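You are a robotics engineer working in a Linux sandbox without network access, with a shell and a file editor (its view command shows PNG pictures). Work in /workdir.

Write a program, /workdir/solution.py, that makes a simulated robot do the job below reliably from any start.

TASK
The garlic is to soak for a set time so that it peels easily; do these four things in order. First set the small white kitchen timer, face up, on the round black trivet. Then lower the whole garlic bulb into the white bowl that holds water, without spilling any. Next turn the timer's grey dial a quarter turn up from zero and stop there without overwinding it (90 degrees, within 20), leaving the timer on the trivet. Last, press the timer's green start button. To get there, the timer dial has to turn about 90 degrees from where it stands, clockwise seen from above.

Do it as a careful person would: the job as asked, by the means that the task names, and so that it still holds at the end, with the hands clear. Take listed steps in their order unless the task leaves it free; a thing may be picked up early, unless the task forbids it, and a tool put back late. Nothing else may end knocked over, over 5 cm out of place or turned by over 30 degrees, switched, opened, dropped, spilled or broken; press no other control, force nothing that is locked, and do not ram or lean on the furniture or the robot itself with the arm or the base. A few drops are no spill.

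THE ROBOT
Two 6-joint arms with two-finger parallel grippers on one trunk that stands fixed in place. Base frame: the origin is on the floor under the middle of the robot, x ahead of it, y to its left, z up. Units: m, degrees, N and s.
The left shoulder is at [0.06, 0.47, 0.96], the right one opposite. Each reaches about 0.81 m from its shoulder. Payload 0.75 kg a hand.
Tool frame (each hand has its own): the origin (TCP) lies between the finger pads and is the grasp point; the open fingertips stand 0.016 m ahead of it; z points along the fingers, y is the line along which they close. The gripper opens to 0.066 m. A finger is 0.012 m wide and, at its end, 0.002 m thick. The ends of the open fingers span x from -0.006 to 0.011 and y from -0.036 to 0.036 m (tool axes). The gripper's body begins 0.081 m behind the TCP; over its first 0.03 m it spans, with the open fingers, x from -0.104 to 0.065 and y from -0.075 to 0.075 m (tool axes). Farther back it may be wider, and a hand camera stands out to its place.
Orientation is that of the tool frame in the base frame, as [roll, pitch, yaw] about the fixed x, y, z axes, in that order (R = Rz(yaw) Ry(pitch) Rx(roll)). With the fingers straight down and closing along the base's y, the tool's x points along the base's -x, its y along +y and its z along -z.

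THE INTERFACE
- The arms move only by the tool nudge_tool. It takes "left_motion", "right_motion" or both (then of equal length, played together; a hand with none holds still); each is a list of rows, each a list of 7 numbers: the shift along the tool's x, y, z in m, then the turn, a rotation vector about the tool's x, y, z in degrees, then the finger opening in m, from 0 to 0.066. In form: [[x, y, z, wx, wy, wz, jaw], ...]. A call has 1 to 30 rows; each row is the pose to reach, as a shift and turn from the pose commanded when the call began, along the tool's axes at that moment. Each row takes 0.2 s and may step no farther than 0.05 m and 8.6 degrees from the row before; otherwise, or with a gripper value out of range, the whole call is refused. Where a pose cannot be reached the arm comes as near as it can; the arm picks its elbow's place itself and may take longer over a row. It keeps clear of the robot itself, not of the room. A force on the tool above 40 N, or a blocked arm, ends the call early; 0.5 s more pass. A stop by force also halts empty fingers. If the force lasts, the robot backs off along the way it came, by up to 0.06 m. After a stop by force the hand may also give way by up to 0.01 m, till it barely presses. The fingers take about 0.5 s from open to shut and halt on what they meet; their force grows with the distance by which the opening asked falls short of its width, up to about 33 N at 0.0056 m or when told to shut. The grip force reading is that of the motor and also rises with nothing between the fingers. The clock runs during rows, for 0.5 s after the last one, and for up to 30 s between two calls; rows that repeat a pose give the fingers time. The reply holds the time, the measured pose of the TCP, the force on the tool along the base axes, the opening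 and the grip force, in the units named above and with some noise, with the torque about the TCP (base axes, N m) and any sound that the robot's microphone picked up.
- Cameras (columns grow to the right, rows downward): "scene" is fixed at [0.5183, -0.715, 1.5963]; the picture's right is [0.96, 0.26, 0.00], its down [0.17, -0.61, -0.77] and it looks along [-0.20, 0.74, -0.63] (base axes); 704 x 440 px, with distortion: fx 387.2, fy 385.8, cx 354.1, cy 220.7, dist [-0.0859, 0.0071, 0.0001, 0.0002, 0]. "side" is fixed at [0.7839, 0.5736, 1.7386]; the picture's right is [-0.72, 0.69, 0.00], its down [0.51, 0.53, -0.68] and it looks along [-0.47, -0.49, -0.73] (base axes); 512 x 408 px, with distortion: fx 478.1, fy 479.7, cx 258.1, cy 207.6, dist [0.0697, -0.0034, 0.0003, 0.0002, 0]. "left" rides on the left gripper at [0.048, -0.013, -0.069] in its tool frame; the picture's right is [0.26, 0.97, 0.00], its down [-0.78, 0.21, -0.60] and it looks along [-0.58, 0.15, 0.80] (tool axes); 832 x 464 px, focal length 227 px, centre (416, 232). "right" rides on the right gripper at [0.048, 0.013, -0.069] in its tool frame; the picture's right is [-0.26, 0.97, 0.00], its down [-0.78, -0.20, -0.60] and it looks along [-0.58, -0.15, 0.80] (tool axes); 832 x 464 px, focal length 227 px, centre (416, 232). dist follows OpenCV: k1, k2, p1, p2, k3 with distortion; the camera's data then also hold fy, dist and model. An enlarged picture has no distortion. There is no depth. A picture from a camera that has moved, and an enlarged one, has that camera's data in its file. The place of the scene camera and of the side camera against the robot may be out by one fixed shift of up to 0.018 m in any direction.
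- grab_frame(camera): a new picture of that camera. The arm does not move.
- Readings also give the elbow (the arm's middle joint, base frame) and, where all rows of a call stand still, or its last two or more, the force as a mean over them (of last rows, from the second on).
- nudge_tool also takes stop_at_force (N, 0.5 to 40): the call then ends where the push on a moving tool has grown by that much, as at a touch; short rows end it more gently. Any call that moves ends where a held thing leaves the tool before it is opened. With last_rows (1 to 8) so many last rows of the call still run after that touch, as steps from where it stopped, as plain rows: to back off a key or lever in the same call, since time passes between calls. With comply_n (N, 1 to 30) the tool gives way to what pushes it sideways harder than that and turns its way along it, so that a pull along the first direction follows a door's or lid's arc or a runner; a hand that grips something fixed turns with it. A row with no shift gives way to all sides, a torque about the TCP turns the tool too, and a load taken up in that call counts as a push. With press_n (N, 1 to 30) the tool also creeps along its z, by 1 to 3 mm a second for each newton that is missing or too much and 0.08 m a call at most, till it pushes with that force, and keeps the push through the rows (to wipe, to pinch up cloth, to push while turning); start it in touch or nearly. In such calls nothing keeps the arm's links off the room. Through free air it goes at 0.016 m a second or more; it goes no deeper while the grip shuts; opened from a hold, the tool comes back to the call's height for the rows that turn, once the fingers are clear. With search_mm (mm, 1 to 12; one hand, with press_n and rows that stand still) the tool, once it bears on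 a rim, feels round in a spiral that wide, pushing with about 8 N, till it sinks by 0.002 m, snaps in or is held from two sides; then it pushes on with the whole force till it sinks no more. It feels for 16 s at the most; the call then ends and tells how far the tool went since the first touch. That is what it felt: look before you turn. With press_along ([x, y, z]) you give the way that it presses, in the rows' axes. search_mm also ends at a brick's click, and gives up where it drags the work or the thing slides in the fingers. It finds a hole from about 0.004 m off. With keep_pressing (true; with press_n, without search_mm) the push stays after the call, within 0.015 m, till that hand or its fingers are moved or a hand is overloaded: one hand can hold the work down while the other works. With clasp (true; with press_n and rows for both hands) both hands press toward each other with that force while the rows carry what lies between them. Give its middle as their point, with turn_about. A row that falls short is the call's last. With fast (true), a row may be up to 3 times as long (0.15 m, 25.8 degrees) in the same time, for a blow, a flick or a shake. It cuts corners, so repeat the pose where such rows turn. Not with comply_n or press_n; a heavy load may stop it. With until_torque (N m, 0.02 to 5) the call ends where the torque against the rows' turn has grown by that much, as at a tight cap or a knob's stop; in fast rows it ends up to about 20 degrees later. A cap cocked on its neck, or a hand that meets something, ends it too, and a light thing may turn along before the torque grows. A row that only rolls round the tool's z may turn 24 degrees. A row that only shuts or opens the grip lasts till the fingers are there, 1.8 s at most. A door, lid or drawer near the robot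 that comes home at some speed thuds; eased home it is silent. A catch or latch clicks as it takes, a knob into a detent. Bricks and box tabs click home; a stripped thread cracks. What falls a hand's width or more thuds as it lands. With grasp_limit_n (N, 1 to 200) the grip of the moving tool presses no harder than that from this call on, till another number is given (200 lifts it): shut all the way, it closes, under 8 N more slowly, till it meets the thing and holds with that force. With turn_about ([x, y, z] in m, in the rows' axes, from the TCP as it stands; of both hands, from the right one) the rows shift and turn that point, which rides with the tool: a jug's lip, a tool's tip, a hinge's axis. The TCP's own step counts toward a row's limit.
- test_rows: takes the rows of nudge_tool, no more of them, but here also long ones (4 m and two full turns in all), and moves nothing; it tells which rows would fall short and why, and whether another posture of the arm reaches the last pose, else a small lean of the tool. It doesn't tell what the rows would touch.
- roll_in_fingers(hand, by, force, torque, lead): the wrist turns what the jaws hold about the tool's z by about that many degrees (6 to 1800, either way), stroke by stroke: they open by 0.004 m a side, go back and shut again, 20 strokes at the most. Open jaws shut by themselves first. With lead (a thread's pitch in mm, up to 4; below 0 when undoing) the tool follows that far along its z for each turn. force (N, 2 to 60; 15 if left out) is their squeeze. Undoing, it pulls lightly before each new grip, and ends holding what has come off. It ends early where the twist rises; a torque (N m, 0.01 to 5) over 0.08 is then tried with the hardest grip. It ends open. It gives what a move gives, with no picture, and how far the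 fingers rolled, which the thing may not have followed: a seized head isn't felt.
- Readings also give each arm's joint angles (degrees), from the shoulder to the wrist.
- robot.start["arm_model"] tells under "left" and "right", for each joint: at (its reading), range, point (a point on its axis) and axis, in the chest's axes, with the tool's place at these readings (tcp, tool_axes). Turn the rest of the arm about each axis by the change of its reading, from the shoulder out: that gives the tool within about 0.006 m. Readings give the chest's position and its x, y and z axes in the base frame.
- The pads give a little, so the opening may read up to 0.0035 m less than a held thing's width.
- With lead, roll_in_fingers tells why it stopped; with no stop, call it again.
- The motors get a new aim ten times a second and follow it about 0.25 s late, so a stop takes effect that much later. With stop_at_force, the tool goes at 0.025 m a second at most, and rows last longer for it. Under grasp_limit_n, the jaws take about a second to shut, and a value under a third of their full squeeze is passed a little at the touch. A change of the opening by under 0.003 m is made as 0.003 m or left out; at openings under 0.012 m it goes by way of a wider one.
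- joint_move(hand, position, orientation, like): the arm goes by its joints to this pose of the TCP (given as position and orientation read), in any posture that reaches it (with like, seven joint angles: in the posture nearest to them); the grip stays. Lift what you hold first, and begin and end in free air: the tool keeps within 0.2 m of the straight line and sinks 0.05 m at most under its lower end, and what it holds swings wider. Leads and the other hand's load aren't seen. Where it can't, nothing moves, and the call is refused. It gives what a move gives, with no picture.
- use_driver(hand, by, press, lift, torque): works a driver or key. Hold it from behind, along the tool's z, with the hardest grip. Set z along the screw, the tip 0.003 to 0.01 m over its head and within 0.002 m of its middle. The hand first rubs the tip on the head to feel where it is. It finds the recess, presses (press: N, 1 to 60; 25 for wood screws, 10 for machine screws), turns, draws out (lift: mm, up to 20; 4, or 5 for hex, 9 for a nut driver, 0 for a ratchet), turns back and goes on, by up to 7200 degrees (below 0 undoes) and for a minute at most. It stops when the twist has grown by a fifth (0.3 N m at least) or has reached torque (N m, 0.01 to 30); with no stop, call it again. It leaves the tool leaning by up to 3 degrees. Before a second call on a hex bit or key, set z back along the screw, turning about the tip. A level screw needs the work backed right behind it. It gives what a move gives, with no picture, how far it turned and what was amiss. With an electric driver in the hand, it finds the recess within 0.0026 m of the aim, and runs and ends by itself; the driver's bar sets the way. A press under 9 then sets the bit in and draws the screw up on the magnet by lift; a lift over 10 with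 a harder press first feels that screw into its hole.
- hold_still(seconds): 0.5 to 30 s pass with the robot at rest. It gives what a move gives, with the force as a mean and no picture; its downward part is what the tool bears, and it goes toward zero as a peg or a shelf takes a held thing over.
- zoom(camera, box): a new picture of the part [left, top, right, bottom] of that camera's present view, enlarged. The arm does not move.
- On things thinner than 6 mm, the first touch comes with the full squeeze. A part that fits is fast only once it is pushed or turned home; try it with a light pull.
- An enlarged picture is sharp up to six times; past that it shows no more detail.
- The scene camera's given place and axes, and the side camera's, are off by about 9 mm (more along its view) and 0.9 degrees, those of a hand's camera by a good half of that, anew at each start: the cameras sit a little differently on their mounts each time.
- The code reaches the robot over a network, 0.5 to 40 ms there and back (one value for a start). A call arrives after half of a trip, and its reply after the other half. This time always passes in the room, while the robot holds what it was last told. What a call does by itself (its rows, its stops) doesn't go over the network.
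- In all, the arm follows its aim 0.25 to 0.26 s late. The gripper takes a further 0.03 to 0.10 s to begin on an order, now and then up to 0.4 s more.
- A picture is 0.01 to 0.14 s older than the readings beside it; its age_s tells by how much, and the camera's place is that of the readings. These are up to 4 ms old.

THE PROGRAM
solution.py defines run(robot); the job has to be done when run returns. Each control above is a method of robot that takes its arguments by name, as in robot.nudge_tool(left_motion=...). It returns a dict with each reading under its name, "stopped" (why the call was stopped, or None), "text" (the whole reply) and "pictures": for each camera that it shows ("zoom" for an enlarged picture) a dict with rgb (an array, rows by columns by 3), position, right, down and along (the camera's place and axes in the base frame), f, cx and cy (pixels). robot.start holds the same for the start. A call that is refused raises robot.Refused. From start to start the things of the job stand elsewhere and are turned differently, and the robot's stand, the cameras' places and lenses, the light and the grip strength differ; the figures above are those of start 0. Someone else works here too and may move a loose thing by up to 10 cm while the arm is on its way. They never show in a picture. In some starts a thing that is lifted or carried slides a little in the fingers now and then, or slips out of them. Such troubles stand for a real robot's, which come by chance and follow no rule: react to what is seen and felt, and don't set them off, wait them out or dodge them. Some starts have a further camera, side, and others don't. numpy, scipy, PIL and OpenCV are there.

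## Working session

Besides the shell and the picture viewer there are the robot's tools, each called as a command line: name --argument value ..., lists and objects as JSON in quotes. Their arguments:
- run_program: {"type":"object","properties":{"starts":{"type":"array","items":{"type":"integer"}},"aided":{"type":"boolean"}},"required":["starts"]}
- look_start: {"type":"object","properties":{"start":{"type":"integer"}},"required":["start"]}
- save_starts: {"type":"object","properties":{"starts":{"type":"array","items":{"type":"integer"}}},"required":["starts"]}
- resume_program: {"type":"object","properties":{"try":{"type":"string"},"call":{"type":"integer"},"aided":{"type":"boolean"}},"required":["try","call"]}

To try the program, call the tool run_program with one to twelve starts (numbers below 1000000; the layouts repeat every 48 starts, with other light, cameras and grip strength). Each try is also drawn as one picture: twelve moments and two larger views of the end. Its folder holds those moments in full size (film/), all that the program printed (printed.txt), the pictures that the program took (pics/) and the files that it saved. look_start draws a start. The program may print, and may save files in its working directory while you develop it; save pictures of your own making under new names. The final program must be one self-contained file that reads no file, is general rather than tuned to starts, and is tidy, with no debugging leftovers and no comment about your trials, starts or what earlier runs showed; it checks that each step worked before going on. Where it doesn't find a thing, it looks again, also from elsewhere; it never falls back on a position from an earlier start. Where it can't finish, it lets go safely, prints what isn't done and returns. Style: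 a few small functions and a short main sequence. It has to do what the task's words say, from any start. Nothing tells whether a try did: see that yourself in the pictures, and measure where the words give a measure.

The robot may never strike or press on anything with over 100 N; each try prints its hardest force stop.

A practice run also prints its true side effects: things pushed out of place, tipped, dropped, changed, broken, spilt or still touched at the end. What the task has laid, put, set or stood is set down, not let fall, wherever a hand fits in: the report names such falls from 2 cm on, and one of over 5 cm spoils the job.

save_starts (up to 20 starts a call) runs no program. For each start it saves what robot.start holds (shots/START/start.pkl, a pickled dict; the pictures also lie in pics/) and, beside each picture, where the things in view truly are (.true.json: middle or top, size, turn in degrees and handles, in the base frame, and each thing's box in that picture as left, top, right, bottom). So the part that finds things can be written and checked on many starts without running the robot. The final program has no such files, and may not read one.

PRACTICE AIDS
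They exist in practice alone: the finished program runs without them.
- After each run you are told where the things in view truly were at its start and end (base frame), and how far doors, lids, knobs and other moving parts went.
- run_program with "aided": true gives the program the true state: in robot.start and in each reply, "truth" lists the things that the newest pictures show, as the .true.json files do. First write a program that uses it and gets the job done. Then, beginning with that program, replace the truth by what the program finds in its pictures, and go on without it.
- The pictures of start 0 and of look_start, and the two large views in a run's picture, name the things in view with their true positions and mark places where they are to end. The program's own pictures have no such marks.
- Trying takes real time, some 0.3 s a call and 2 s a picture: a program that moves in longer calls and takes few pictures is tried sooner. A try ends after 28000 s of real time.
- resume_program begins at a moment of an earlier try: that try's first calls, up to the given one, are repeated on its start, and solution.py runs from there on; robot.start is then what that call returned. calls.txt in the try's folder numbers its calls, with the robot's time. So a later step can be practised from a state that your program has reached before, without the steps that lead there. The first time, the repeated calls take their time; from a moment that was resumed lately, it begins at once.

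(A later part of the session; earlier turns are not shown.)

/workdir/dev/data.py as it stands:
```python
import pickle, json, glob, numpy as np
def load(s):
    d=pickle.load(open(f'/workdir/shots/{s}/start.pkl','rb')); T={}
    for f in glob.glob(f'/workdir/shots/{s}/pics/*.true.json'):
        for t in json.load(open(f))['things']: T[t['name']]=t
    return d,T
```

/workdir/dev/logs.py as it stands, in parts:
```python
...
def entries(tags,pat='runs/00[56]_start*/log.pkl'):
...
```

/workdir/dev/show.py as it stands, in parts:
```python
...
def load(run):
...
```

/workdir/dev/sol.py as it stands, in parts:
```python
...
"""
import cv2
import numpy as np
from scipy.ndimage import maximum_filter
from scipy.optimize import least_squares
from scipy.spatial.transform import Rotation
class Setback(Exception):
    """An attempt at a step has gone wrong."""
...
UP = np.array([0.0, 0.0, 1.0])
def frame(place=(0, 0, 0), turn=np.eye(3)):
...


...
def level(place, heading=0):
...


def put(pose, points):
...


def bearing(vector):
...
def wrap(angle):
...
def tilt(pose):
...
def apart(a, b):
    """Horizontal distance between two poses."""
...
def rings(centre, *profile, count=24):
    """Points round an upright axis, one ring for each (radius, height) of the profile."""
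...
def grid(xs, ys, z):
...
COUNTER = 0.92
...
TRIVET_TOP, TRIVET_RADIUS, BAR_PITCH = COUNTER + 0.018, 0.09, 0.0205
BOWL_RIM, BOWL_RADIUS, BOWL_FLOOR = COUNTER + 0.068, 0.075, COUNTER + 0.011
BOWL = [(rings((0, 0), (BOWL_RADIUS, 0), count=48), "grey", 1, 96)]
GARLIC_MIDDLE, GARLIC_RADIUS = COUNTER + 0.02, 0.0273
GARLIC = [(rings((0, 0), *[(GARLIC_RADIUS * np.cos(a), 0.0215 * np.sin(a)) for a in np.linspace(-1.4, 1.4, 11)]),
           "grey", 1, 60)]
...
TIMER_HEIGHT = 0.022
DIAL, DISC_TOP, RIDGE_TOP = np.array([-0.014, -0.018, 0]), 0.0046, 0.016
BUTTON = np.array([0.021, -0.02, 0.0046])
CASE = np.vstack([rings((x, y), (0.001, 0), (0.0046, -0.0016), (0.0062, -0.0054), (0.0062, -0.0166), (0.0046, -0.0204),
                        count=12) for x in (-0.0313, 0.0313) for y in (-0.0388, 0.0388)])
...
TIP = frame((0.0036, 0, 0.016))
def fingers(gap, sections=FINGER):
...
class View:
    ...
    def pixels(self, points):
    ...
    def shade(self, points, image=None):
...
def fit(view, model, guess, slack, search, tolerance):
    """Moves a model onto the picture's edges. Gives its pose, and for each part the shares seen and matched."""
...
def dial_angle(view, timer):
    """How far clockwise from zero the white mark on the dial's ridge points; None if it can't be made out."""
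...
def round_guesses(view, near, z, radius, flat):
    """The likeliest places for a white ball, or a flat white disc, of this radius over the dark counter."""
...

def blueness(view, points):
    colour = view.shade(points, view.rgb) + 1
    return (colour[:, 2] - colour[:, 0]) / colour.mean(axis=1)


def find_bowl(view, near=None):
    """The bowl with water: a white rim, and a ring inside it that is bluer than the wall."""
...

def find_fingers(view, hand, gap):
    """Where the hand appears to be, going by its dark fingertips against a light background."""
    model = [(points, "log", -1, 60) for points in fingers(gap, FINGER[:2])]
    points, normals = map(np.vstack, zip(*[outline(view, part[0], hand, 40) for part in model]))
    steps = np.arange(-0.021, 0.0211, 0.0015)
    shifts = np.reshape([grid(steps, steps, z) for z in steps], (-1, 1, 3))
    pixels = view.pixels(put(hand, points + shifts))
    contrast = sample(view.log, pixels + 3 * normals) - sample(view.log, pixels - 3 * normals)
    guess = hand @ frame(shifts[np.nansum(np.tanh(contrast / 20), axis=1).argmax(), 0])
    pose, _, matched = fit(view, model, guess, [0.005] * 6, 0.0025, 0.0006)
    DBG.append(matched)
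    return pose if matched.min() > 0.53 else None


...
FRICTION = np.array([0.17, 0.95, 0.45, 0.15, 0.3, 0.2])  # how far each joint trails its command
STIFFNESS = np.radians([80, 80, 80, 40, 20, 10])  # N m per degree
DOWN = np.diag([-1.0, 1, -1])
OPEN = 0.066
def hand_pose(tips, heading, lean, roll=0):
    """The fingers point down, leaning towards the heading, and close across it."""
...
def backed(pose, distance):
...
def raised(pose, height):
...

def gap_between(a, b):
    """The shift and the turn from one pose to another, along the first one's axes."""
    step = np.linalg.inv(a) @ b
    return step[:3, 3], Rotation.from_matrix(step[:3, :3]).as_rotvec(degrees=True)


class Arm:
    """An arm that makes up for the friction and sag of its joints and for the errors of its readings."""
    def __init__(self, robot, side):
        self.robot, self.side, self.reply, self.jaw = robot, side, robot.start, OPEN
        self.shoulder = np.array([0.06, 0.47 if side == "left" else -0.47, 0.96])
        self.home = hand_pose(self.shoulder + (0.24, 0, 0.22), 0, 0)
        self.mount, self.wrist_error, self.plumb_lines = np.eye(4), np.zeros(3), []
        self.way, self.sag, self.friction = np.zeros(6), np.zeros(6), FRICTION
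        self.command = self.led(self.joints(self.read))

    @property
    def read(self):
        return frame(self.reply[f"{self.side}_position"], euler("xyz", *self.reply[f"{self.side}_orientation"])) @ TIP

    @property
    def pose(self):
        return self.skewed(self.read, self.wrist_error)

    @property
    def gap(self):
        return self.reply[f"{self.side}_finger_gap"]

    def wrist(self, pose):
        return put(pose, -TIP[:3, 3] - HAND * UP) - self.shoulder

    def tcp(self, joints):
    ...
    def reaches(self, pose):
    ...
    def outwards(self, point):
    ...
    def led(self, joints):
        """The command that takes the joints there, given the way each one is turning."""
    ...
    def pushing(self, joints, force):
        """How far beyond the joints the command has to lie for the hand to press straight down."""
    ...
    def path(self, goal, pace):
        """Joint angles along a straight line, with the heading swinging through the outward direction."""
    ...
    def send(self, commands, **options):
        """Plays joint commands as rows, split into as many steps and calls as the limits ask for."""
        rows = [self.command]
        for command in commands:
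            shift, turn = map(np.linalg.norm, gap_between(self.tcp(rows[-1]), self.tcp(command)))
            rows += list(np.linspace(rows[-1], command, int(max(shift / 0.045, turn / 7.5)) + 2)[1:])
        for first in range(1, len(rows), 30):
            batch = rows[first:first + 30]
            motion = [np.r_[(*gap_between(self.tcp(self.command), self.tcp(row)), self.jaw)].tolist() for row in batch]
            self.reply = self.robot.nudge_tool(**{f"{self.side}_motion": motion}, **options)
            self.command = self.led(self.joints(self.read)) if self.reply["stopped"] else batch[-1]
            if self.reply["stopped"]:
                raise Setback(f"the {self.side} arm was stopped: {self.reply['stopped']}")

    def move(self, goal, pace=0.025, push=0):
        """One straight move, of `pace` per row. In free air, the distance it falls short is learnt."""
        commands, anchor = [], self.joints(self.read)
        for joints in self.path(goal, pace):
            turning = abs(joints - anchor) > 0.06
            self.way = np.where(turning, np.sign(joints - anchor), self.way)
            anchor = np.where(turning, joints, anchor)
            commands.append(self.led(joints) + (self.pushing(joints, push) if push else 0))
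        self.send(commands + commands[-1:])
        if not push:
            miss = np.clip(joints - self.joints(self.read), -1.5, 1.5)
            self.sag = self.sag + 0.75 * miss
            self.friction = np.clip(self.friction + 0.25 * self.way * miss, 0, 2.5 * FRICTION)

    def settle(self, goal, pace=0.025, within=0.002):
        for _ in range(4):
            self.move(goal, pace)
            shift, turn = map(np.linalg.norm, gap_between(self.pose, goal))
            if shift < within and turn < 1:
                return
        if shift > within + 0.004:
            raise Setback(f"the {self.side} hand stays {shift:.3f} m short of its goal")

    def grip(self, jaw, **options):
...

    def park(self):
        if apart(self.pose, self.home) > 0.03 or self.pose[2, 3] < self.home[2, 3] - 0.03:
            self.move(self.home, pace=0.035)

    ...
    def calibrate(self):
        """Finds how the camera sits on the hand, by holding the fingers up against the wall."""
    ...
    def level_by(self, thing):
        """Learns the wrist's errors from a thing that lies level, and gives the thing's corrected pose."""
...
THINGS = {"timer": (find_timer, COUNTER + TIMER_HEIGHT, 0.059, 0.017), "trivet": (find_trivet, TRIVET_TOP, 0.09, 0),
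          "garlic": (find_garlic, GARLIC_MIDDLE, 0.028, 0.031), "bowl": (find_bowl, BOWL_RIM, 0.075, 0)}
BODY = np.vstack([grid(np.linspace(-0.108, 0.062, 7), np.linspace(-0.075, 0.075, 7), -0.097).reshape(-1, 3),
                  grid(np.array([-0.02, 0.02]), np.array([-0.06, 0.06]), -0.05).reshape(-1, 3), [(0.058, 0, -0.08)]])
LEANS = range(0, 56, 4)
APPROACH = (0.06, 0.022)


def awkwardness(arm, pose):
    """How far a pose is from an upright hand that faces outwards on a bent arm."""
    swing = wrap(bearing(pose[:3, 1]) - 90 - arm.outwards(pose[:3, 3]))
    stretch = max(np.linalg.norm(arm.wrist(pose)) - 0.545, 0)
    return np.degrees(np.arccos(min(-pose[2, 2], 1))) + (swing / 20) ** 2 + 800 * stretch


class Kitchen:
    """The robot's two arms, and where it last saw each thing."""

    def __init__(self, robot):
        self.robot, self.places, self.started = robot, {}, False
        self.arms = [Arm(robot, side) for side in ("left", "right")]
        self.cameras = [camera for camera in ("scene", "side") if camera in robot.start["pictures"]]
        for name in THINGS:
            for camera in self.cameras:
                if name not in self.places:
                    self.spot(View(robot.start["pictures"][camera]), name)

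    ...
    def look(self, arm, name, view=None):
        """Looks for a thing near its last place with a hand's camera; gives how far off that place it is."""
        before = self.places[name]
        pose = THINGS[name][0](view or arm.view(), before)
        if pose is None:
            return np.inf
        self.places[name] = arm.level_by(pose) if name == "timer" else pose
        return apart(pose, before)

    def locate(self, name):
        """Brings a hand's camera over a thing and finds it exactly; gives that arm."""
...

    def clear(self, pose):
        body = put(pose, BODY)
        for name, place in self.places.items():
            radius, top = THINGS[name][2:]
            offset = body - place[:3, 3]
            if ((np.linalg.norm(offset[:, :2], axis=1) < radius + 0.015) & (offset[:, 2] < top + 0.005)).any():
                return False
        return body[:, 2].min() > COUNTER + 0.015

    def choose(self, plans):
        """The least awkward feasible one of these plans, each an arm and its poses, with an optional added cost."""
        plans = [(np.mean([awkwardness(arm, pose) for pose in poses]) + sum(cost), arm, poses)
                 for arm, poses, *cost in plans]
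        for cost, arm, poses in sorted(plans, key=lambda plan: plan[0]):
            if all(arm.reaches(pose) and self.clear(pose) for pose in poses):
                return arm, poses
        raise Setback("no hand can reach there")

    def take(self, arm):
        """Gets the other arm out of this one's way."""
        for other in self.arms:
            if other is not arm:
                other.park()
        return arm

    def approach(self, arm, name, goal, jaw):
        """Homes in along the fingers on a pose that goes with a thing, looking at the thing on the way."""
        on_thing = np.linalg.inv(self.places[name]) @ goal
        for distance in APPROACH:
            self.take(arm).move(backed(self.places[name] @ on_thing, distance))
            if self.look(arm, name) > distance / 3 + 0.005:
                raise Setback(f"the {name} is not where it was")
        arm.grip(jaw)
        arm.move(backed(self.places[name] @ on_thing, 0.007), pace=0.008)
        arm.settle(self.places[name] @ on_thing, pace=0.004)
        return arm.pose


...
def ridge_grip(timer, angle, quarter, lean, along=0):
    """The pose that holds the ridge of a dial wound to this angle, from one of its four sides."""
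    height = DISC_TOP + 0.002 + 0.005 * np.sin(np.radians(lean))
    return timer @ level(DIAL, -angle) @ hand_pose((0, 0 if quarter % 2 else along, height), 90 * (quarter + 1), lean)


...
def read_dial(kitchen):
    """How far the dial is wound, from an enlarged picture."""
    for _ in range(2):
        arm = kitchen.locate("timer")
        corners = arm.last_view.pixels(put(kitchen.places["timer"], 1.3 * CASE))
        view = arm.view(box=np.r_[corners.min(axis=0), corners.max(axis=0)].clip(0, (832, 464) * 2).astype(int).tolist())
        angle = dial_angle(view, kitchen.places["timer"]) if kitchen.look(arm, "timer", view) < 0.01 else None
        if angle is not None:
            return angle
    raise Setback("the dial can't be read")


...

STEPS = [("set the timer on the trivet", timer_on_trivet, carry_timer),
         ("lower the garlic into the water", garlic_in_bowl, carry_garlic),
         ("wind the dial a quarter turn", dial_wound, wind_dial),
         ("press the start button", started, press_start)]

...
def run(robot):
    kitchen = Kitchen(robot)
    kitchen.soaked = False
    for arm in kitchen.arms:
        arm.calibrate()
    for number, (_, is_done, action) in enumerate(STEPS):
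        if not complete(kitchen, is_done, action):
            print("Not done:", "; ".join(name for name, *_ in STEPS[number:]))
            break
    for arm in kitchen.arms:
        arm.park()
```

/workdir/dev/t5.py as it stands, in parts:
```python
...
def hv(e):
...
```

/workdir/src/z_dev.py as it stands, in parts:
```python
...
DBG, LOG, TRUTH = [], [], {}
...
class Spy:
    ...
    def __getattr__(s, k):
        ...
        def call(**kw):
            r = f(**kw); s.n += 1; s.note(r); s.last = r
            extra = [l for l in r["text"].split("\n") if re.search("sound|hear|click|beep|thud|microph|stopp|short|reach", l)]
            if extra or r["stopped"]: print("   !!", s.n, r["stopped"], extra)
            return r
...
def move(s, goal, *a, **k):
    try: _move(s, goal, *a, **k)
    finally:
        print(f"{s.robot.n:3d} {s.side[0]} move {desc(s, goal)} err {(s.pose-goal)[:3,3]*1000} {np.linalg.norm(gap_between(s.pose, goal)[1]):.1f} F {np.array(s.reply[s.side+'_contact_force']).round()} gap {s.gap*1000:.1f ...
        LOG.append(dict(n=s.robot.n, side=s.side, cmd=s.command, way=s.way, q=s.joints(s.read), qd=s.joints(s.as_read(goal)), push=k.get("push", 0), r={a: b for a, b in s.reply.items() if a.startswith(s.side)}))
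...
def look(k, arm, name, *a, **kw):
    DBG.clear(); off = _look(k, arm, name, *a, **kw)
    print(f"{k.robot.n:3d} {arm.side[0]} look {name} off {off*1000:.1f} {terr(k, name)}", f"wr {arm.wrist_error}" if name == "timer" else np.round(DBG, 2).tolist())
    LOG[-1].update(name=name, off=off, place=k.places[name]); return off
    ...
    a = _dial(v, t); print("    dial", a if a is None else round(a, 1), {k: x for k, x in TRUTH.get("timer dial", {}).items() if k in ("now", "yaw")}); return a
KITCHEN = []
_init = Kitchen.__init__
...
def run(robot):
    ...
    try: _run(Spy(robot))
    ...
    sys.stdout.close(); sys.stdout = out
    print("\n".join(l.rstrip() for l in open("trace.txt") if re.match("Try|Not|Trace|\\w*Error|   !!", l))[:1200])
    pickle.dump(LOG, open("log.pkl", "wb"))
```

```bash
cd /workdir && cat > dev/t9.py <<'E'
import sys; sys.path.insert(0,'dev')
from t5 import *
# orientation error of the hand camera: from the bowl's rim vs. from where the bowl truly is
for e in entries(['cereal bowl']):
    v=hv(e); t=e['T'].get('cereal bowl')
    if not t: continue
    P=find_bowl(v,frame([*t['centre'][:2],BOWL_RIM]))
    if P is None: print(e['f'],'none'); continue
    n=P[:3,2]; R=Rotation.align_vectors([UP],[n])[0].as_matrix()
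    h=(e['H']@TIP)[:3,3]; c=h+R@(P[:3,3]-h); tr=np.r_[t['centre'][:2],BOWL_RIM]
    print(e['f'],e['h'],'dist %.2f'%np.linalg.norm(h-tr),'lean',np.degrees(n[:2]),'err',(P[:3,3]-tr)*1000,'after',(c-tr)*1000)
E
python3 dev/t9.py; cat > dev/t10.py <<'E'
import sys,pickle,glob; sys.path.insert(0,'dev')
import sol; from sol import *
class R: pass
for run in sys.argv[1:]:
    L=pickle.load(open(f'runs/{run}/log.pkl','rb'))
    stop=min([int(l.split()[1]) for l in open(f'runs/{run}/trace.txt') if l.startswith('   !!') and 'stopped' in l]+[999]) if run.startswith('011') else 999
    for side in('left','right'):
        E=[e for e in L if 'cmd' in e and e['side']==side and (e['n']<stop or side=='left')]
        if len(E)<8: continue
        r=R(); r.start=E[0]['r']; arm=Arm(r,side)
        def ax(q): T=arm.tcp(q); return np.array([Rotation.from_matrix(arm.tcp(q+s)[:3,:3]@T[:3,:3].T).as_rotvec()/np.radians(.01) for s in .01*np.eye(6)])
        d=wrap(np.array([e['cmd']-e['q'] for e in E]))
        tau=np.array([ax(e['q'])@e['r'][side+'_wrist_torque'] for e in E]); out=[]
        for j in range(3,6):
            A=np.c_[d[:,j],np.ones(len(E))]; c=np.linalg.lstsq(A,-tau[:,j],rcond=None)[0]
            out.append(f"j{j+1} K{np.degrees(c[0]):.0f} fr{np.median(abs(tau[:,j])):.2f} res{np.std(A@c+tau[:,j]):.2f}")
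        print(run,side,len(E),' | '.join(out))
E
python3 dev/t10.py 011_start5 011_start10 011_start24
```

```text
start10 left dist 0.10 lean [ 1.64 -0.93] err [-4.72  2.63 -2.98] after [-1.7   0.91 -2.52]
start10 left dist 0.04 lean [ 1.26 -0.95] err [-2.26  2.04 -1.14] after [-1.41  1.39 -1.3 ]
start10 left dist 0.01 lean [ 1.14 -0.9 ] err [-0.81  1.68  0.89] after [-0.96  1.8   0.77]
start17 left dist 0.14 lean [ 0.92 -1.92] err [-5.41 12.18  0.69] after [-3.15  7.46  0.55]
start17 left dist 0.07 lean [ 1.08 -1.9 ] err [-3.98  8.28  0.13] after [-2.61  5.87 -0.1 ]
start17 left dist 0.03 lean [ 1.02 -2.15] err [-2.9   5.81 -0.11] after [-2.4   4.76 -0.36]
start24 left dist 0.15 lean [-4.63 -1.41] err [10.97  3.41  0.29] after [-0.59 -0.11 -1.76]
start24 left dist 0.08 lean [-4.79 -1.34] err [ 6.57  1.62 -1.28] after [ 0.07 -0.2  -1.73]
start24 left dist 0.03 lean [-4.61 -1.48] err [ 3.46  0.03 -1.57] after [ 0.84 -0.81 -1.86]
start29 left dist 0.09 lean [ 0.79 -0.7 ] err [-1.52  0.49 -0.1 ] after [-0.31 -0.59  0.2 ]
start29 left dist 0.03 lean [ 0.73 -0.93] err [-1.01 -0.25 -0.36] after [-0.7  -0.64 -0.5 ]
start29 left dist 0.02 lean [ 0.21 -0.71] err [-0.82 -0.93 -0.46] after [-0.9  -0.67 -0.48]
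start3 left dist 0.14 lean [-1.67  0.81] err [ 0.92 -2.06  0.1 ] after [-3.21 -0.05 -0.78]
start3 left dist 0.07 lean [-1.96  1.01] err [-1.13 -2.21 -0.33] after [-3.7  -0.89 -0.4 ]
start3 left dist 0.03 lean [-1.56  0.9 ] err [-1.49 -1.34 -0.44] after [-2.3  -0.87 -0.5 ]
start33 left dist 0.14 lean [0.88 0.18] err [-6.09  5.22 -0.88] after [-3.97  5.67 -0.56]
start33 left dist 0.08 lean [0.62 0.28] err [-4.19  4.27 -0.43] after [-3.36  4.64 -0.43]
start33 left dist 0.03 lean [0.94 0.01] err [-2.84  3.66 -0.3 ] after [-2.41  3.66 -0.32]
start4 left dist 0.14 lean [1.02 0.32] err [-2.4  -0.08  0.57] after [-0.03  0.66  0.91]
start4 left dist 0.07 lean [1.18 0.04] err [-1.33 -0.74  0.11] after [ 0.2  -0.68  0.12]
start4 left dist 0.01 lean [0.78 0.07] err [-1.19 -0.42  0.15] after [-1.03 -0.4   0.14]
start6 left dist 0.11 lean [0.37 3.42] err [-3.57 -3.4  -0.03] after [-2.88  3.   -0.56]
start6 left dist 0.05 lean [0.41 3.28] err [-2.55 -0.62  0.04] after [-2.21  2.06 -0.08]
start6 left dist 0.01 lean [0.51 3.12] err [-1.52  1.74  0.11] after [-1.49  1.94  0.03]
011_start5 left 17 j4 K-1 fr0.08 res0.07 | j5 K27 fr0.36 res0.28 | j6 K-4 fr0.03 res0.04
011_start5 right 10 j4 K1 fr0.11 res0.10 | j5 K31 fr0.37 res0.26 | j6 K-2 fr0.03 res0.04
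011_start10 left 29 j4 K3 fr0.08 res0.08 | j5 K31 fr0.43 res0.29 | j6 K0 fr0.04 res0.05
011_start10 right 16 j4 K-3 fr0.09 res0.10 | j5 K43 fr0.46 res0.24 | j6 K-1 fr0.04 res0.06
011_start24 right 15 j4 K-1 fr0.10 res0.09 | j5 K62 fr0.33 res0.20 | j6 K3 fr0.03 res0.02
```

```bash
cd /workdir && cp -r src src_old1 && python3 - <<'E'
import re
p='src/a_seeing.py'; s=open(p).read()
s=s.replace('''import cv2
import numpy as np
from scipy.ndimage import maximum_filter
''','''from contextlib import contextmanager, suppress
from itertools import product

import cv2
import numpy as np
from scipy.ndimage import maximum_filter, uniform_filter
''')
s=s.replace("BOWL_RIM, BOWL_RADIUS, BOWL_FLOOR = COUNTER + 0.068, 0.075, COUNTER + 0.011","BOWL_RIM, BOWL_RADIUS, BOWL_DEPTH = COUNTER + 0.068, 0.075, 0.057")
a=s.index("def blueness"); b=s.index("def find_fingers")
s=s[:a]+'''def tint(view, bowl, points):
    """How much bluer than the bowl's white wall the picture is at these points of the bowl."""
    colours = [view.shade(put(bowl, spots), view.rgb) + 1 for spots in (points, BOWL_WALL)]
    there, wall = [(colour[..., 2] - colour[..., 0]) / colour.mean(axis=-1) for colour in colours]
    return there - np.nanmedian(wall)


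def find_bowl(view, near=None):
    """The bowl with water: a white rim on the dark counter, and a bluish ring inside it."""
    water, outside = rings((0, 0), (0.044, -0.028), count=60), rings((0, 0), (0.095, 0), count=60)
    for guess in ([] if near is None else [near]) + round_guesses(view, near, BOWL_RIM, BOWL_RADIUS, flat=True):
        pose, seen, matched = fit(view, BOWL, guess, [0.01, 0.01, 0.004] + [0.03] * 3, 0.015, 0.003)
        if seen > (0.6 if near is None else 0.2) and matched > 0.85 and abs(pose[2, 3] - BOWL_RIM) < 0.018:
            contrast = np.nanmedian(view.shade(put(pose, BOWL_WALL)) - view.shade(put(pose, outside)))
            if contrast > 15 and np.nanpercentile(tint(view, pose, water), 70) > 0.015:
                return pose
    return None


def holds_garlic(view, bowl):
    """Whether there is a patch of the garlic's warm colour in the bowl."""
    spots = grid(*[np.arange(-0.044, 0.045, 0.004)] * 2, -0.022)
    patches = uniform_filter(np.nan_to_num(tint(view, bowl, spots)), 5)
    DBG.append(patches[np.linalg.norm(spots[..., :2], axis=2) < 0.033].min())
    return patches[np.linalg.norm(spots[..., :2], axis=2) < 0.033].min() < -0.03


'''+s[b:]
s=s.replace('''"grey", 1, 96)]
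''','''"grey", 1, 96)]
BOWL_WALL = rings((0, 0), (0.068, -0.004), count=60)
''')
open(p,'w').write(s)

p='src/b_arms.py'; s=open(p).read()
s=s.replace("STIFFNESS = np.radians([80, 80, 80, 40, 20, 10])","STIFFNESS = np.radians([130, 160, 170, 40, 55, 10])")
s=s.replace('''def gap_between''','''def withdrawn(pose, distance):
    """The pose moved away from the work, halfway between straight up and back along the fingers."""
    return raised(backed(pose, distance / 2), distance / 2)


def gap_between''')
s=s.replace('''    def wrist(self, pose):''','''    @property
    def holding(self):
        return self.jaw == 0 and self.gap > 0.002

    def wrist(self, pose):''')
a=s.index("        for first in range(1, len(rows), 30):"); b=s.index("    def settle")
s=s[:a]+'''        for first in range(1, len(rows), 30):
            batch = rows[first:first + 30]
            motion = [np.r_[(*gap_between(self.tcp(self.command), self.tcp(row)), self.jaw)].tolist() for row in batch]
            self.reply = self.robot.nudge_tool(**{f"{self.side}_motion": motion}, **options)
            self.command = self.joints(self.read) if self.reply["stopped"] else batch[-1]
            if self.reply["stopped"]:
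                raise Setback(self.reply["stopped"])

    def move(self, goal, pace=0.025, push=None):
        """One straight move of `pace` a row. With a push it bears on something; else its shortfall is learnt."""
        commands, anchor, held = [], self.joints(self.read), self.holding
        for joints in self.path(goal, pace):
            turning = abs(joints - anchor) > 0.06
            self.way = np.where(turning, np.sign(joints - anchor), self.way)
            anchor = np.where(turning, joints, anchor)
            commands.append(self.led(joints) + (self.pushing(joints, push) if push else 0))
        self.send(commands + commands[-1:])
        if held and not self.holding:
            raise Setback(f"the {self.side} hand has lost its hold")
        if push is None:
            miss = np.clip(joints - self.joints(self.read), -1.5, 1.5)
            self.sag = self.sag + 0.75 * miss
            self.friction = np.clip(self.friction + 0.25 * self.way * miss, 0, 2.5 * FRICTION)

'''+s[b:]
s=s.replace('''    def park(self):''','''    def grasp(self, width, tolerance, force):
        self.grip(0, grasp_limit_n=force)
        if abs(self.gap - width) > tolerance:
            raise Setback(f"the fingers have shut to {self.gap:.3f} m instead of {width} m")

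    @contextmanager
    def lifting(self, height):
        """Lifts what the hand holds to this height of the tips, and puts it back if carrying it goes wrong."""
        pick = self.pose
        try:
            self.move(raised(pick, height - pick[2, 3]), pace=0.012)
            yield
        except Setback:
            if self.holding:
                for pose in (self.pose, pick):
                    self.move(raised(pose, height - pose[2, 3]), pace=0.015)
                self.lower(pick)
            raise

    def lower(self, goal, push=2):
        self.move(raised(goal, 0.01), pace=0.007)
        self.move(goal, pace=0.004, push=push)

    def let_go(self):
        """Eases off, opens only as far as is needed, and draws back before it opens fully."""
        if self.holding:
            self.move(self.pose, push=0)
            self.grip(min(self.gap + 0.018, OPEN))
        if self.pose[2, 3] < BOWL_RIM + 0.03:
            self.move(withdrawn(self.pose, 0.075), pace=0.012)
        if self.jaw < OPEN:
            self.grip(OPEN)

    def park(self):''')
open(p,'w').write(s)

p='src/c_job.py'; s=open(p).read()
s=s.replace("LEANS = range(0, 56, 4)","LEANS, SWINGS = range(0, 61, 4), range(-90, 91, 15)")
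a=s.index("def awkwardness"); b=s.index("class Kitchen")
s=s[:a]+'''def awkwardness(arm, poses):
    """How far these poses are from an upright hand that faces outwards on a bent arm."""
    leans = [tilt(-pose) for pose in poses]
    swings = [wrap(bearing(pose[:3, 1]) - 90 - arm.outwards(pose[:3, 3])) for pose in poses]
    span = max(np.linalg.norm(arm.wrist(pose)) for pose in poses)
    return np.mean(leans) + np.mean(np.square(swings)) / 400 + 1200 * max(span - 0.535, 0)


'''+s[b:]
s=s.replace("self.robot, self.places, self.started = robot, {}, False","self.robot, self.places, self.wound, self.started = robot, {}, 0, False")
s=s.replace('''arm.level_by(pose) if name == "timer" else pose''','''arm.level_by(pose) if name in ("timer", "bowl") else pose''')
s=s.replace('''        plans = [(np.mean([awkwardness(arm, pose) for pose in poses]) + sum(cost), arm, poses)
                 for arm, poses, *cost in plans]
        for cost, arm, poses in sorted(plans, key=lambda plan: plan[0]):''','''        for arm, poses, *_ in sorted(plans, key=lambda plan: awkwardness(*plan[:2]) + sum(plan[2:])):''')
a=s.index("    def approach")
s=s[:a]+'''    def approach(self, arm, name, goal, jaw):
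        """Homes in on a pose that goes with a thing, looking at the thing on the way."""
        on_thing = np.linalg.inv(self.places[name]) @ goal
        for distance in APPROACH:
            self.take(arm).move(withdrawn(self.places[name] @ on_thing, distance))
            if self.look(arm, name) > distance / 3 + 0.005:
                raise Setback(f"the {name} is not where it was")
        arm.grip(jaw)
        arm.move(withdrawn(self.places[name] @ on_thing, 0.007), pace=0.008)
        arm.settle(self.places[name] @ on_thing, pace=0.004)
'''
s=s.replace("APPROACH = (0.06, 0.022)","APPROACH = (0.06, 0.024)")
open(p,'w').write(s)
E
cat > src/d_steps.py <<'E'


# ---------------------------------------------------------------- the four steps

RIDGE_WIDTHS = (0.0065, 0.03)  # taken by its sides, or by its ends
QUARTER_TURN = 90
ATTEMPTS = 8


def ridge_grip(timer, angle, side, lean, along=0):
    """The pose that holds the ridge of a dial wound to this angle, from one of its four sides."""
    height = DISC_TOP + 0.002 + 0.005 * np.sin(np.radians(lean))
    return timer @ level(DIAL, -angle) @ hand_pose((0, 0 if side % 2 else along, height), 90 * (side + 1), lean)


def take_ridge(kitchen, arm, goal):
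    ridge = (kitchen.places["timer"] @ level(DIAL, -kitchen.wound))[:3, 1]
    width = RIDGE_WIDTHS[round(abs(ridge @ goal[:3, 1]))]
    kitchen.approach(arm, "timer", goal, width + 0.016)
    arm.grasp(width, 0.004, force=200)


def winding_plans(arms, timer, angle, shares):
    """Ways to turn the dial by these shares of what it still lacks."""
    for arm, side, lean, share in product(arms, range(4), LEANS, shares):
        start, end = (ridge_grip(timer, a, side, lean) for a in (angle, angle + share * (QUARTER_TURN - angle)))
        yield arm, [start, end, withdrawn(start, APPROACH[0])], 30 * (side % 2) + 100 * (1 - share)


def seats(kitchen):
    """Poses for the timer, each with the cost of winding it there. A far trivet is used nearer to its near side."""
    trivet = kitchen.places["trivet"][:3, 3]
    distance, arm = min(((np.linalg.norm(trivet - arm.shoulder), arm) for arm in kitchen.arms), key=lambda pair: pair[0])
    place = put(level(trivet, arm.outwards(trivet)), np.array([-np.clip(distance - 0.58, 0, 0.02), 0, TIMER_HEIGHT]))
    for heading in range(0, 360, 10):
        plans = winding_plans([arm], level(place, heading), kitchen.wound, [1])
        yield level(place, heading), min(awkwardness(arm, poses) + cost for _, poses, cost in plans)


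def carrying_plans(kitchen):
    timer = kitchen.places["timer"]
    for (seat, cost), arm, side, lean in product(seats(kitchen), kitchen.arms, range(4), LEANS):
        pick, place = (ridge_grip(pose, kitchen.wound, side, lean, along=0.008) for pose in (timer, seat))
        lifted = [raised(pose, place[2, 3] + 0.02 - pose[2, 3]) for pose in (pick, place)]
        yield arm, [pick, place, *lifted, withdrawn(pick, APPROACH[0])], cost + 30 * (side % 2)


def read_dial(kitchen):
    """How far the dial is wound, from an enlarged picture."""
    arm = kitchen.locate("timer")
    corners = arm.last_view.pixels(put(kitchen.places["timer"], 1.3 * CASE)).clip(0, arm.last_view.grey.shape[::-1])
    view = arm.view(box=np.r_[corners.min(axis=0), corners.max(axis=0)].astype(int).tolist())
    angle = dial_angle(view, kitchen.places["timer"]) if kitchen.look(arm, "timer", view) < 0.01 else None
    if angle is None:
        raise Setback("the dial can't be read")
    return max(angle, 0)


def seated(kitchen):
    timer = kitchen.places["timer"]
    return apart(timer, kitchen.places["trivet"]) < 0.035 and tilt(timer) < 5


def timer_on_trivet(kitchen):
    kitchen.locate("trivet")
    kitchen.wound = read_dial(kitchen)
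    return seated(kitchen)


def set_timer(kitchen):
    """Carries the timer by the ridge of its dial, as the case is wider than the fingers open."""
    arm, (pick, place, _, above, _) = kitchen.choose(carrying_plans(kitchen))
    in_hand = np.linalg.inv(pick) @ kitchen.places["timer"]
    take_ridge(kitchen, arm, pick)
    with arm.lifting(above[2, 3]):
        arm.move(above, pace=0.02)
    kitchen.places["timer"] = place @ in_hand
    arm.lower(raised(place, -0.001))
    arm.let_go()


def garlic_grip(middle, heading, lean):
    return backed(hand_pose(middle, heading, lean), -0.011)


def soaking_plans(kitchen):
    garlic, bowl = kitchen.places["garlic"][:3, 3], kitchen.places["bowl"][:3, 3]
    for arm, swing, lean, last_lean in product(kitchen.arms, SWINGS, LEANS, (18, 24, 30)):
        pick = garlic_grip(garlic, arm.outwards(garlic) + swing, lean)
        offset = np.array([0.0006 * (last_lean - 8), 0, 0.018 + GARLIC_MIDDLE - COUNTER])
        above = garlic_grip(put(level(bowl, arm.outwards(bowl)), offset), arm.outwards(bowl), last_lean)
        lifted = raised(pick, above[2, 3] - pick[2, 3])
        yield arm, [pick, above, lifted, withdrawn(pick, APPROACH[0])], abs(lean - 18)


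def garlic_in_bowl(kitchen):
    arm = kitchen.locate("bowl")
    return holds_garlic(arm.last_view, kitchen.places["bowl"])


def soak_garlic(kitchen):
    kitchen.locate("garlic")
    arm, (pick, above, *_) = kitchen.choose(soaking_plans(kitchen))
    on_bowl = np.linalg.inv(kitchen.places["bowl"]) @ above
    kitchen.approach(arm, "garlic", pick, OPEN)
    arm.grasp(0.051, 0.012, force=18)
    with arm.lifting(above[2, 3]):
        arm.move(above, pace=0.018)
        bulb = put(backed(arm.pose, 0.011), 1.25 * GARLIC[0][0])
        if kitchen.look(arm, "bowl", arm.view(hidden=[bulb])) > 0.025:
            raise Setback("the bowl is not where it was")
        above = kitchen.places["bowl"] @ on_bowl
        arm.settle(raised(above, -0.012), pace=0.01, within=0.004)
        arm.lower(raised(above, -0.016 - BOWL_DEPTH), push=0)
    del kitchen.places["garlic"]
    arm.let_go()


def dial_wound(kitchen):
    return timer_on_trivet(kitchen) and abs(kitchen.wound - QUARTER_TURN) < 9


def wind_dial(kitchen):
    """Turns the ridge while pressing down, so that the timer doesn't turn with it."""
    if not seated(kitchen):
        return set_timer(kitchen)
    plans = winding_plans(kitchen.arms, kitchen.places["timer"], kitchen.wound, (1, 0.75, 0.5, 0.25))
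    arm, (start, end, _) = kitchen.choose(plans)
    take_ridge(kitchen, arm, start)
    end = arm.pose @ np.linalg.inv(start) @ end
    arm.move(raised(arm.pose, -0.001), pace=0.0004, push=PUSH)
    arm.move(end, pace=0.015, push=PUSH)
    arm.let_go()


PUSH = 9


def pressing_plans(kitchen):
    """Poses just over the button; a hand that leans back over the dial would touch its ridge."""
    button, dial = put(kitchen.places["timer"], np.array([BUTTON, DIAL]))
    for arm, swing, lean in product(kitchen.arms, SWINGS, LEANS):
        heading = arm.outwards(button) + swing
        pose = hand_pose(button + (0.005 + 0.004 * np.sin(np.radians(lean))) * UP, heading, lean)
        over_dial = lean > 8 and abs(wrap(heading - bearing(button - dial))) < 70
        yield arm, [pose, withdrawn(pose, APPROACH[0])], 100 * over_dial


def started(kitchen):
    return kitchen.started


def press_start(kitchen):
    """Presses the button harder and harder until it clicks."""
    kitchen.locate("timer")
    arm, (above, _) = kitchen.choose(pressing_plans(kitchen))
    kitchen.approach(arm, "timer", above, 0)
    pressed = raised(arm.pose, -0.008)
    for push in (1, 3, 5, 8, 12, 16, 20, 25):
        try:
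            arm.move(pressed, pace=0.004, push=push)
        finally:
            kitchen.started = "click" in arm.reply["text"]
        if kitchen.started:
            break
    arm.let_go()


STEPS = [("set the timer on the trivet", timer_on_trivet, set_timer),
         ("lower the garlic into the water", garlic_in_bowl, soak_garlic),
         ("wind the dial a quarter turn", dial_wound, wind_dial),
         ("press the start button", started, press_start)]


def complete(kitchen, is_done, action):
    """Repeats an action until it is seen to have worked."""
    for attempt in range(ATTEMPTS + 1):
        try:
            if is_done(kitchen):
                return True
            if attempt < ATTEMPTS:
                action(kitchen)
        except (Setback, kitchen.robot.Refused) as setback:
            print(f"Setback: {setback}.")
            for arm in kitchen.arms:
                with suppress(Setback):
                    arm.let_go()
    return False


def run(robot):
    kitchen = Kitchen(robot)
    for arm in kitchen.arms:
        arm.calibrate()
    for number, (_, is_done, action) in enumerate(STEPS):
        if not complete(kitchen, is_done, action):
            print("Not done:", "; ".join(name for name, *_ in STEPS[number:]))
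            break
    for arm in kitchen.arms:
        arm.park()
E
python3 - <<'E'
p='/workdir/src/z_dev.py'; s=open(p).read()
s=s.replace('''if extra or r["stopped"]: print("   !!", s.n, r["stopped"], extra)''','''if extra or r["stopped"]: print("   !!", s.n, (r["stopped"] or "")[:75], [l[:60] for l in extra if not l.startswith("stopped")])''')
s=s.replace('''f"wr {arm.wrist_error}" if name == "timer" else''','''f"wr {arm.wrist_error}" if name in ("timer", "bowl") else''')
s=s.replace('''gap {s.gap*1000:.1f}", k.get("push", ""))''','''gap {s.gap*1000:.1f} s{np.linalg.norm(s.wrist(s.read)):.3f}", k.get("push", ""))''')
s=s.replace('''KITCHEN = []''','''_holds = holds_garlic
def holds_garlic(v, b):
    DBG.clear(); r = _holds(v, b); print("    holds", r, np.round(DBG, 3).tolist()); return r
KITCHEN = []''')
s=s.replace('''print("\\n".join(l.rstrip() for l in open("trace.txt") if re.match("Try|Not|Trace|\\\\w*Error|   !!", l))[:1200])''','''print("\\n".join(l.rstrip()[:110] for l in open("trace.txt") if re.match("Setback|Not|Trace|\\\\w*Error", l))[:700])''')
open(p,'w').write(s)
E
tail -8 src/z_dev.py
cat > dev/t7.py <<'E'
import sys,time; sys.path.insert(0,'dev')
from data import load
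import sol; from sol import *
sol.DBG=[]
class R: pass
def desc(arm,p):
    h,l,r=Rotation.from_matrix(p[:3,:3]@DOWN).as_euler('ZYX',degrees=True)
    return f"({wrap(h-arm.outwards(p[:3,3])):.0f},{-l:.0f})"
def sh(arm,P,n=2): return f"{arm.side[0]}{''.join(desc(arm,p) for p in P[:n])}s{max(np.linalg.norm(arm.wrist(p)) for p in P)*1000:.0f}"
for s in map(int,sys.argv[1:]) if sys.argv[1:] else range(36):
    d,T=load(s); r=R(); r.start=dict(d,pictures={}); k=Kitchen(r); out=''
    for n,m in(('timer','kitchen timer'),('trivet','trivet'),('garlic','garlic bulb'),('bowl','cereal bowl')):
        k.places[n]=level([*T[m]['centre'][:2],THINGS[n][1]],T[m]['yaw'] if n=='timer' else 0)
    t=time.time(); tm=k.places['timer']
    try:
        arm,P=k.choose(carrying_plans(k))
        out=f"{'END' if abs(tm[:3,1]@P[0][:3,1])>.7 else ''}{sh(arm,P)}"
        tm=k.places['timer']=P[1]@np.linalg.inv(P[0])@tm
        arm,P=k.choose(soaking_plans(k)); out+=f" G {sh(arm,P)}"; del k.places['garlic']
        arm,P=k.choose(winding_plans(k.arms,tm,0,(1,.75,.5,.25)))
        out+=f" W {'END' if abs(tm[:3,1]@P[0][:3,1])>.7 else ''}{sh(arm,P)}"
        arm,P=k.choose(pressing_plans(k)); out+=f" P {sh(arm,P,1)}"
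    except Setback as e: out+=' FAIL'
    print(s,out,round(time.time()-t,1))
E
python3 dev/build.py dev/sol.py && python3 dev/t7.py
```

```text
import sys, io
def run(robot):
    out, sys.stdout = sys.stdout, open("trace.txt", "w")
    try: _run(Spy(robot))
    except Exception: print(traceback.format_exc())
    sys.stdout.close(); sys.stdout = out
    print("\n".join(l.rstrip()[:110] for l in open("trace.txt") if re.match("Setback|Not|Trace|\\w*Error", l))[:700])
    pickle.dump(LOG, open("log.pkl", "wb"))
0 r(4,32)(40,32)s529 G l(0,28)(0,18)s538 W r(41,32)(-49,32)s530 P r(30,32)s536 1.0
1 ENDl(-17,44)(-60,44)s535 G l(0,16)(0,18)s426 W l(30,12)(-60,12)s532 P l(15,16)s528 0.9
2 ENDr(-2,28)(0,28)s534 G l(0,16)(0,18)s482 W l(26,24)(-64,24)s537 P l(0,16)s529 0.9
3 r(-40,44)(40,44)s534 G l(0,16)(0,18)s520 W r(40,56)(-50,56)s533 P l(0,32)s523 0.9
4 r(-52,16)(25,16)s526 G l(0,52)(0,18)s575 W r(26,16)(-64,16)s537 P r(15,20)s526 0.9
5 r(-43,56)(39,56)s534 G l(15,52)(0,30)s540 W r(40,60)(-50,60)s545 P r(30,52)s533 0.9
6 ENDr(-30,56)(38,56)s533 G l(0,24)(0,30)s563 W ENDr(38,52)(-30,52)s538 P r(0,36)s528 0.9
7 r(19,32)(26,32)s537 G l(0,16)(0,18)s506 W r(26,36)(-41,36)s531 P r(15,36)s522 1.0
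8 r(-11,36)(44,36)s534 G l(0,20)(0,18)s538 W r(44,40)(-46,40)s532 P r(0,24)s532 1.0
9 r(43,32)(36,32)s532 G l(0,40)(0,18)s529 W r(36,44)(-54,44)s535 P r(0,24)s536 1.0
10 r(-19,60)(-37,60)s563 G l(0,20)(0,24)s527 W l(54,60)(-36,60)s569 P r(0,44)s534 0.9
11 r(44,40)(43,40)s532 G l(0,44)(0,18)s536 W r(43,40)(-47,40)s531 P r(30,40)s528 1.0
12 r(0,36)(44,36)s536 G l(0,16)(0,18)s496 W r(43,40)(-47,40)s533 P r(0,24)s535 1.0
13 r(-122,16)(25,16)s528 G l(0,16)(0,18)s524 W r(25,20)(-65,20)s533 P r(15,20)s528 1.0
14 ENDr(-77,36)(24,36)s528 G l(-15,16)(0,18)s533 W l(43,32)(-47,32)s534 P r(-0,28)s522 1.0
15 l(25,56)(37,56)s540 G l(-30,8)(0,18)s460 W l(37,40)(-53,40)s536 P l(0,24)s531 1.0
16 r(-46,48)(24,48)s536 G l(0,16)(0,18)s513 W ENDl(39,28)(-51,28)s536 P l(-45,40)s537 1.0
17 r(-53,56)(-12,56)s537 G l(0,16)(0,18)s463 W l(97,-0)(7,-0)s541 P l(0,8)s546 1.0
18 r(81,32)(42,32)s534 G l(0,16)(0,18)s537 W r(43,32)(-47,32)s533 P r(30,32)s537 1.0
19 r(13,24)(37,24)s530 G l(0,16)(0,18)s521 W r(38,24)(-52,24)s535 P r(30,28)s532 1.0
20 r(-53,20)(34,20)s533 G l(0,24)(0,18)s535 W r(34,24)(-56,24)s530 P r(15,24)s529 1.0
21 r(13,28)(37,28)s536 G l(0,32)(0,18)s536 W r(37,32)(-53,32)s534 P r(30,32)s534 1.0
22 r(-35,44)(43,44)s529 G l(0,16)(0,18)s486 W r(42,44)(-48,44)s538 P r(0,28)s533 1.0
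23 r(-23,-0)(-129,-0)s543 G l(-15,28)(0,18)s556 W r(52,12)(-38,12)s534 P r(45,20)s532 1.0
24 r(-114,4)(21,4)s533 G l(0,16)(0,18)s465 W r(22,8)(-68,8)s531 P r(15,12)s526 1.0
25 r(-1,44)(43,44)s537 G l(0,16)(0,18)s530 W r(43,48)(-47,48)s535 P r(0,32)s522 1.0
26 r(71,16)(27,16)s532 G l(0,24)(0,18)s532 W r(27,20)(-63,20)s534 P r(15,20)s532 1.0
27 r(69,44)(27,44)s534 G l(0,16)(0,18)s438 W ENDl(40,40)(-50,40)s534 P r(15,44)s524 1.0
28 r(-22,28)(32,28)s532 G l(15,44)(0,18)s529 W r(33,36)(-57,36)s535 P r(15,28)s535 1.0
29 r(42,20)(36,20)s533 G l(0,20)(0,18)s539 W r(37,24)(-53,24)s526 P r(30,24)s538 1.0
30 r(104,48)(29,48)s536 G l(0,24)(0,18)s532 W r(29,52)(-38,52)s531 P r(15,44)s535 1.0
31 r(65,40)(35,40)s534 G l(-15,24)(0,18)s568 W r(36,52)(-54,52)s534 P r(30,40)s538 1.0
32 r(-42,48)(37,48)s528 G l(0,16)(0,24)s537 W r(37,56)(-53,56)s537 P r(30,44)s538 1.0
33 r(64,56)(-41,56)s532 G l(0,16)(0,18)s486 W ENDr(50,56)(-40,56)s557 P l(0,56)s532 1.0
34 r(76,52)(45,52)s533 G l(0,16)(0,18)s517 W r(44,52)(-46,52)s536 P r(0,32)s532 1.0
35 r(116,24)(36,24)s532 G l(0,16)(0,18)s532 W r(37,24)(-53,24)s531 P r(30,28)s529 1.0
```

```bash
cd /workdir && python3 - <<'E'
p='src/c_job.py'; s=open(p).read()
a=s.index("    def clear(self"); b=s.index("    def take(self")
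s=s[:a]+'''    def clear(self, pose, handled):
        body = put(pose, BODY)
        for name in self.places.keys() - {handled}:
            radius, top = THINGS[name][2:]
            offset = body - self.places[name][:3, 3]
            if ((np.linalg.norm(offset[:, :2], axis=1) < radius + 0.015) & (offset[:, 2] < top + 0.005)).any():
                return False
        return body[:, 2].min() > COUNTER + 0.015

    def choose(self, plans, handled=None):
        """The least awkward feasible one of these plans, each an arm and its poses, with an optional added cost."""
        for arm, poses, *_ in sorted(plans, key=lambda plan: awkwardness(*plan[:2]) + sum(plan[2:])):
            if all(arm.reaches(pose) and self.clear(pose, handled) for pose in poses):
                return arm, poses
        raise Setback("no hand can reach there")

'''+s[b:]
open(p,'w').write(s)
p='src/d_steps.py'; s=open(p).read()
s=s.replace("choose(carrying_plans(kitchen))",'choose(carrying_plans(kitchen), "timer")').replace("choose(soaking_plans(kitchen))",'choose(soaking_plans(kitchen), "garlic")').replace("kitchen.choose(plans)",'kitchen.choose(plans, "timer")')
open(p,'w').write(s)
p='dev/t7.py'; s=open(p).read()
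s=s.replace("carrying_plans(k))","carrying_plans(k),'timer')").replace("soaking_plans(k))","soaking_plans(k),'garlic')").replace(".25)))",".25)),'timer')")
open(p,'w').write(s)
E
python3 dev/build.py dev/sol.py && python3 dev/t7.py 1 3 4 5 6 7 10 14 15 16 17 27 30 31 33
```

```text
1 ENDl(-17,44)(-60,44)s535 G l(0,16)(0,18)s426 W l(30,12)(-60,12)s532 P l(15,16)s528 1.0
3 r(-40,44)(40,44)s534 G l(0,16)(0,18)s520 W r(40,56)(-50,56)s533 P l(0,32)s523 1.0
4 r(-52,16)(25,16)s526 G l(0,52)(0,18)s575 W r(26,16)(-64,16)s537 P r(15,20)s526 1.0
5 r(-43,56)(39,56)s534 G l(15,52)(0,30)s540 W r(40,60)(-50,60)s545 P r(30,52)s533 1.0
6 ENDr(-30,56)(38,56)s533 G l(0,24)(0,30)s563 W ENDr(38,52)(-30,52)s538 P r(0,36)s528 1.0
7 r(19,32)(26,32)s537 G l(0,16)(0,18)s506 W r(26,36)(-41,36)s531 P r(15,36)s522 1.0
10 r(-19,60)(-37,60)s563 G l(0,20)(0,24)s527 W l(54,60)(-36,60)s569 P r(0,44)s534 1.0
14 ENDr(-77,36)(24,36)s528 G l(-15,16)(0,18)s533 W l(43,32)(-47,32)s534 P r(-0,28)s522 1.0
15 l(25,60)(37,60)s530 G l(-30,8)(0,18)s460 W l(37,40)(-53,40)s536 P l(0,24)s531 1.0
16 r(-46,48)(24,48)s536 G l(0,16)(0,18)s513 W ENDl(39,28)(-51,28)s536 P l(-45,40)s537 1.0
17 r(-53,56)(-12,56)s537 G l(0,16)(0,18)s463 W l(97,-0)(7,-0)s541 P l(0,8)s546 1.0
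27 r(69,44)(27,44)s534 G l(0,16)(0,18)s438 W ENDl(40,40)(-50,40)s534 P r(15,44)s524 1.0
30 r(104,48)(29,48)s536 G l(0,24)(0,18)s532 W r(29,52)(-38,52)s531 P r(15,44)s535 1.0
31 r(65,40)(35,40)s534 G l(-15,24)(0,18)s568 W r(36,52)(-54,52)s534 P r(30,40)s538 1.0
33 r(64,56)(-41,56)s532 G l(0,16)(0,18)s486 W ENDr(50,60)(-40,60)s549 P l(0,56)s532 1.0
```

```bash
cd /workdir && cat > dev/t11.py <<'E'
import sys; sys.path.insert(0,'dev')
from data import load
import sol; from sol import *
np.set_printoptions(precision=0,suppress=True,linewidth=200)
class R: pass
for s in (7,10):
    d,T=load(s); r=R(); r.start=dict(d,pictures={}); k=Kitchen(r)
    for n,m in(('timer','kitchen timer'),('trivet','trivet'),('garlic','garlic bulb'),('bowl','cereal bowl')):
        k.places[n]=level([*T[m]['centre'][:2],THINGS[n][1]],T[m]['yaw'] if n=='timer' else 0); print(n,k.places[n][:3,3]*1000)
    print([(round(bearing(p[:3,0])),round(c)) for p,c in seats(k)])
    arm=k.arms[1]; p=k.places['trivet'][:3,3]+(0,0,.033); p=put(level(p,arm.outwards(p)),np.array([-.03,0,0]))
    for sw in(45,-45,-64):
        for ln in(44,52,60):
            P=hand_pose(p,arm.outwards(p)+sw,ln); print(s,sw,ln,arm.reaches(P),k.clear(P,'timer'),arm.joints(P),round(np.linalg.norm(arm.wrist(P)),3))
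E
python3 dev/t11.py
```

```text
timer [ 425. -303.  942.]
trivet [424.  12. 938.]
garlic [439. 168. 940.]
bowl [481. 334. 988.]
[(0, 88), (10, 122), (20, 144), (30, 141), (40, 137), (50, 134), (60, 109), (70, 74), (80, 53), (90, 62), (100, 92), (110, 132), (120, 161), (130, 160), (140, 154), (150, 132), (160, 92), (170, 75), (180, 80), (-170, 92), (-160, 119), (-150, 108), (-140, 98), (-130, 90), (-120, 65), (-110, 43), (-100, 37), (-90, 46), (-80, 61), (-70, 103), (-60, 126), (-50, 131), (-40, 129), (-30, 102), (-20, 81), (-10, 75)]
7 45 44 True True [ 40.  27.  77.  44.  58. -76.] 0.51
7 45 52 True True [ 38.  26.  82.  56.  55. -87.] 0.493
7 45 60 True True [ 36.  26.  87.  69.  55. -99.] 0.478
7 -45 44 True True [ 65.  27.  77. -44.  58.  76.] 0.51
7 -45 52 True True [ 68.  26.  82. -56.  55.  87.] 0.493
7 -45 60 True True [ 69.  26.  87. -69.  55.  99.] 0.478
7 -64 44 True True [ 68.  37.  60. -44.  77.  86.] 0.553
7 -64 52 True True [ 70.  37.  64. -53.  76.  93.] 0.543
7 -64 60 True True [ 72.  38.  68. -62.  76. 100.] 0.534
timer [ 598. -213.  942.]
trivet [555.   0. 938.]
garlic [474. 148. 940.]
bowl [566. 332. 988.]
[(0, 131), (10, 174), (20, 221), (30, 236), (40, 234), (50, 230), (60, 226), (70, 196), (80, 161), (90, 127), (100, 151), (110, 191), (120, 232), (130, 252), (140, 251), (150, 245), (160, 216), (170, 175), (180, 135), (-170, 145), (-160, 183), (-150, 208), (-140, 199), (-130, 189), (-120, 180), (-110, 149), (-100, 110), (-90, 75), (-80, 107), (-70, 153), (-60, 201), (-50, 217), (-40, 223), (-30, 220), (-20, 189), (-10, 157)]
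10 45 44 True True [ 33.  46.  43.  38.  68. -63.] 0.583
10 45 52 True True [ 31.  43.  53.  50.  61. -74.] 0.566
10 45 60 True True [ 29.  42.  60.  62.  57. -85.] 0.551
10 -45 44 True True [ 54.  46.  43. -38.  68.  63.] 0.583
10 -45 52 True True [ 56.  43.  53. -50.  61.  74.] 0.566
10 -45 60 True True [ 58.  42.  60. -62.  57.  85.] 0.551
10 -64 44 False True [ 56.  56.  26. -43.  87.  75.] 0.626
10 -64 52 False True [ 58.  58.  26. -51.  85.  78.] 0.616
10 -64 60 False True [ 60.  60.  26. -59.  84.  81.] 0.608
```

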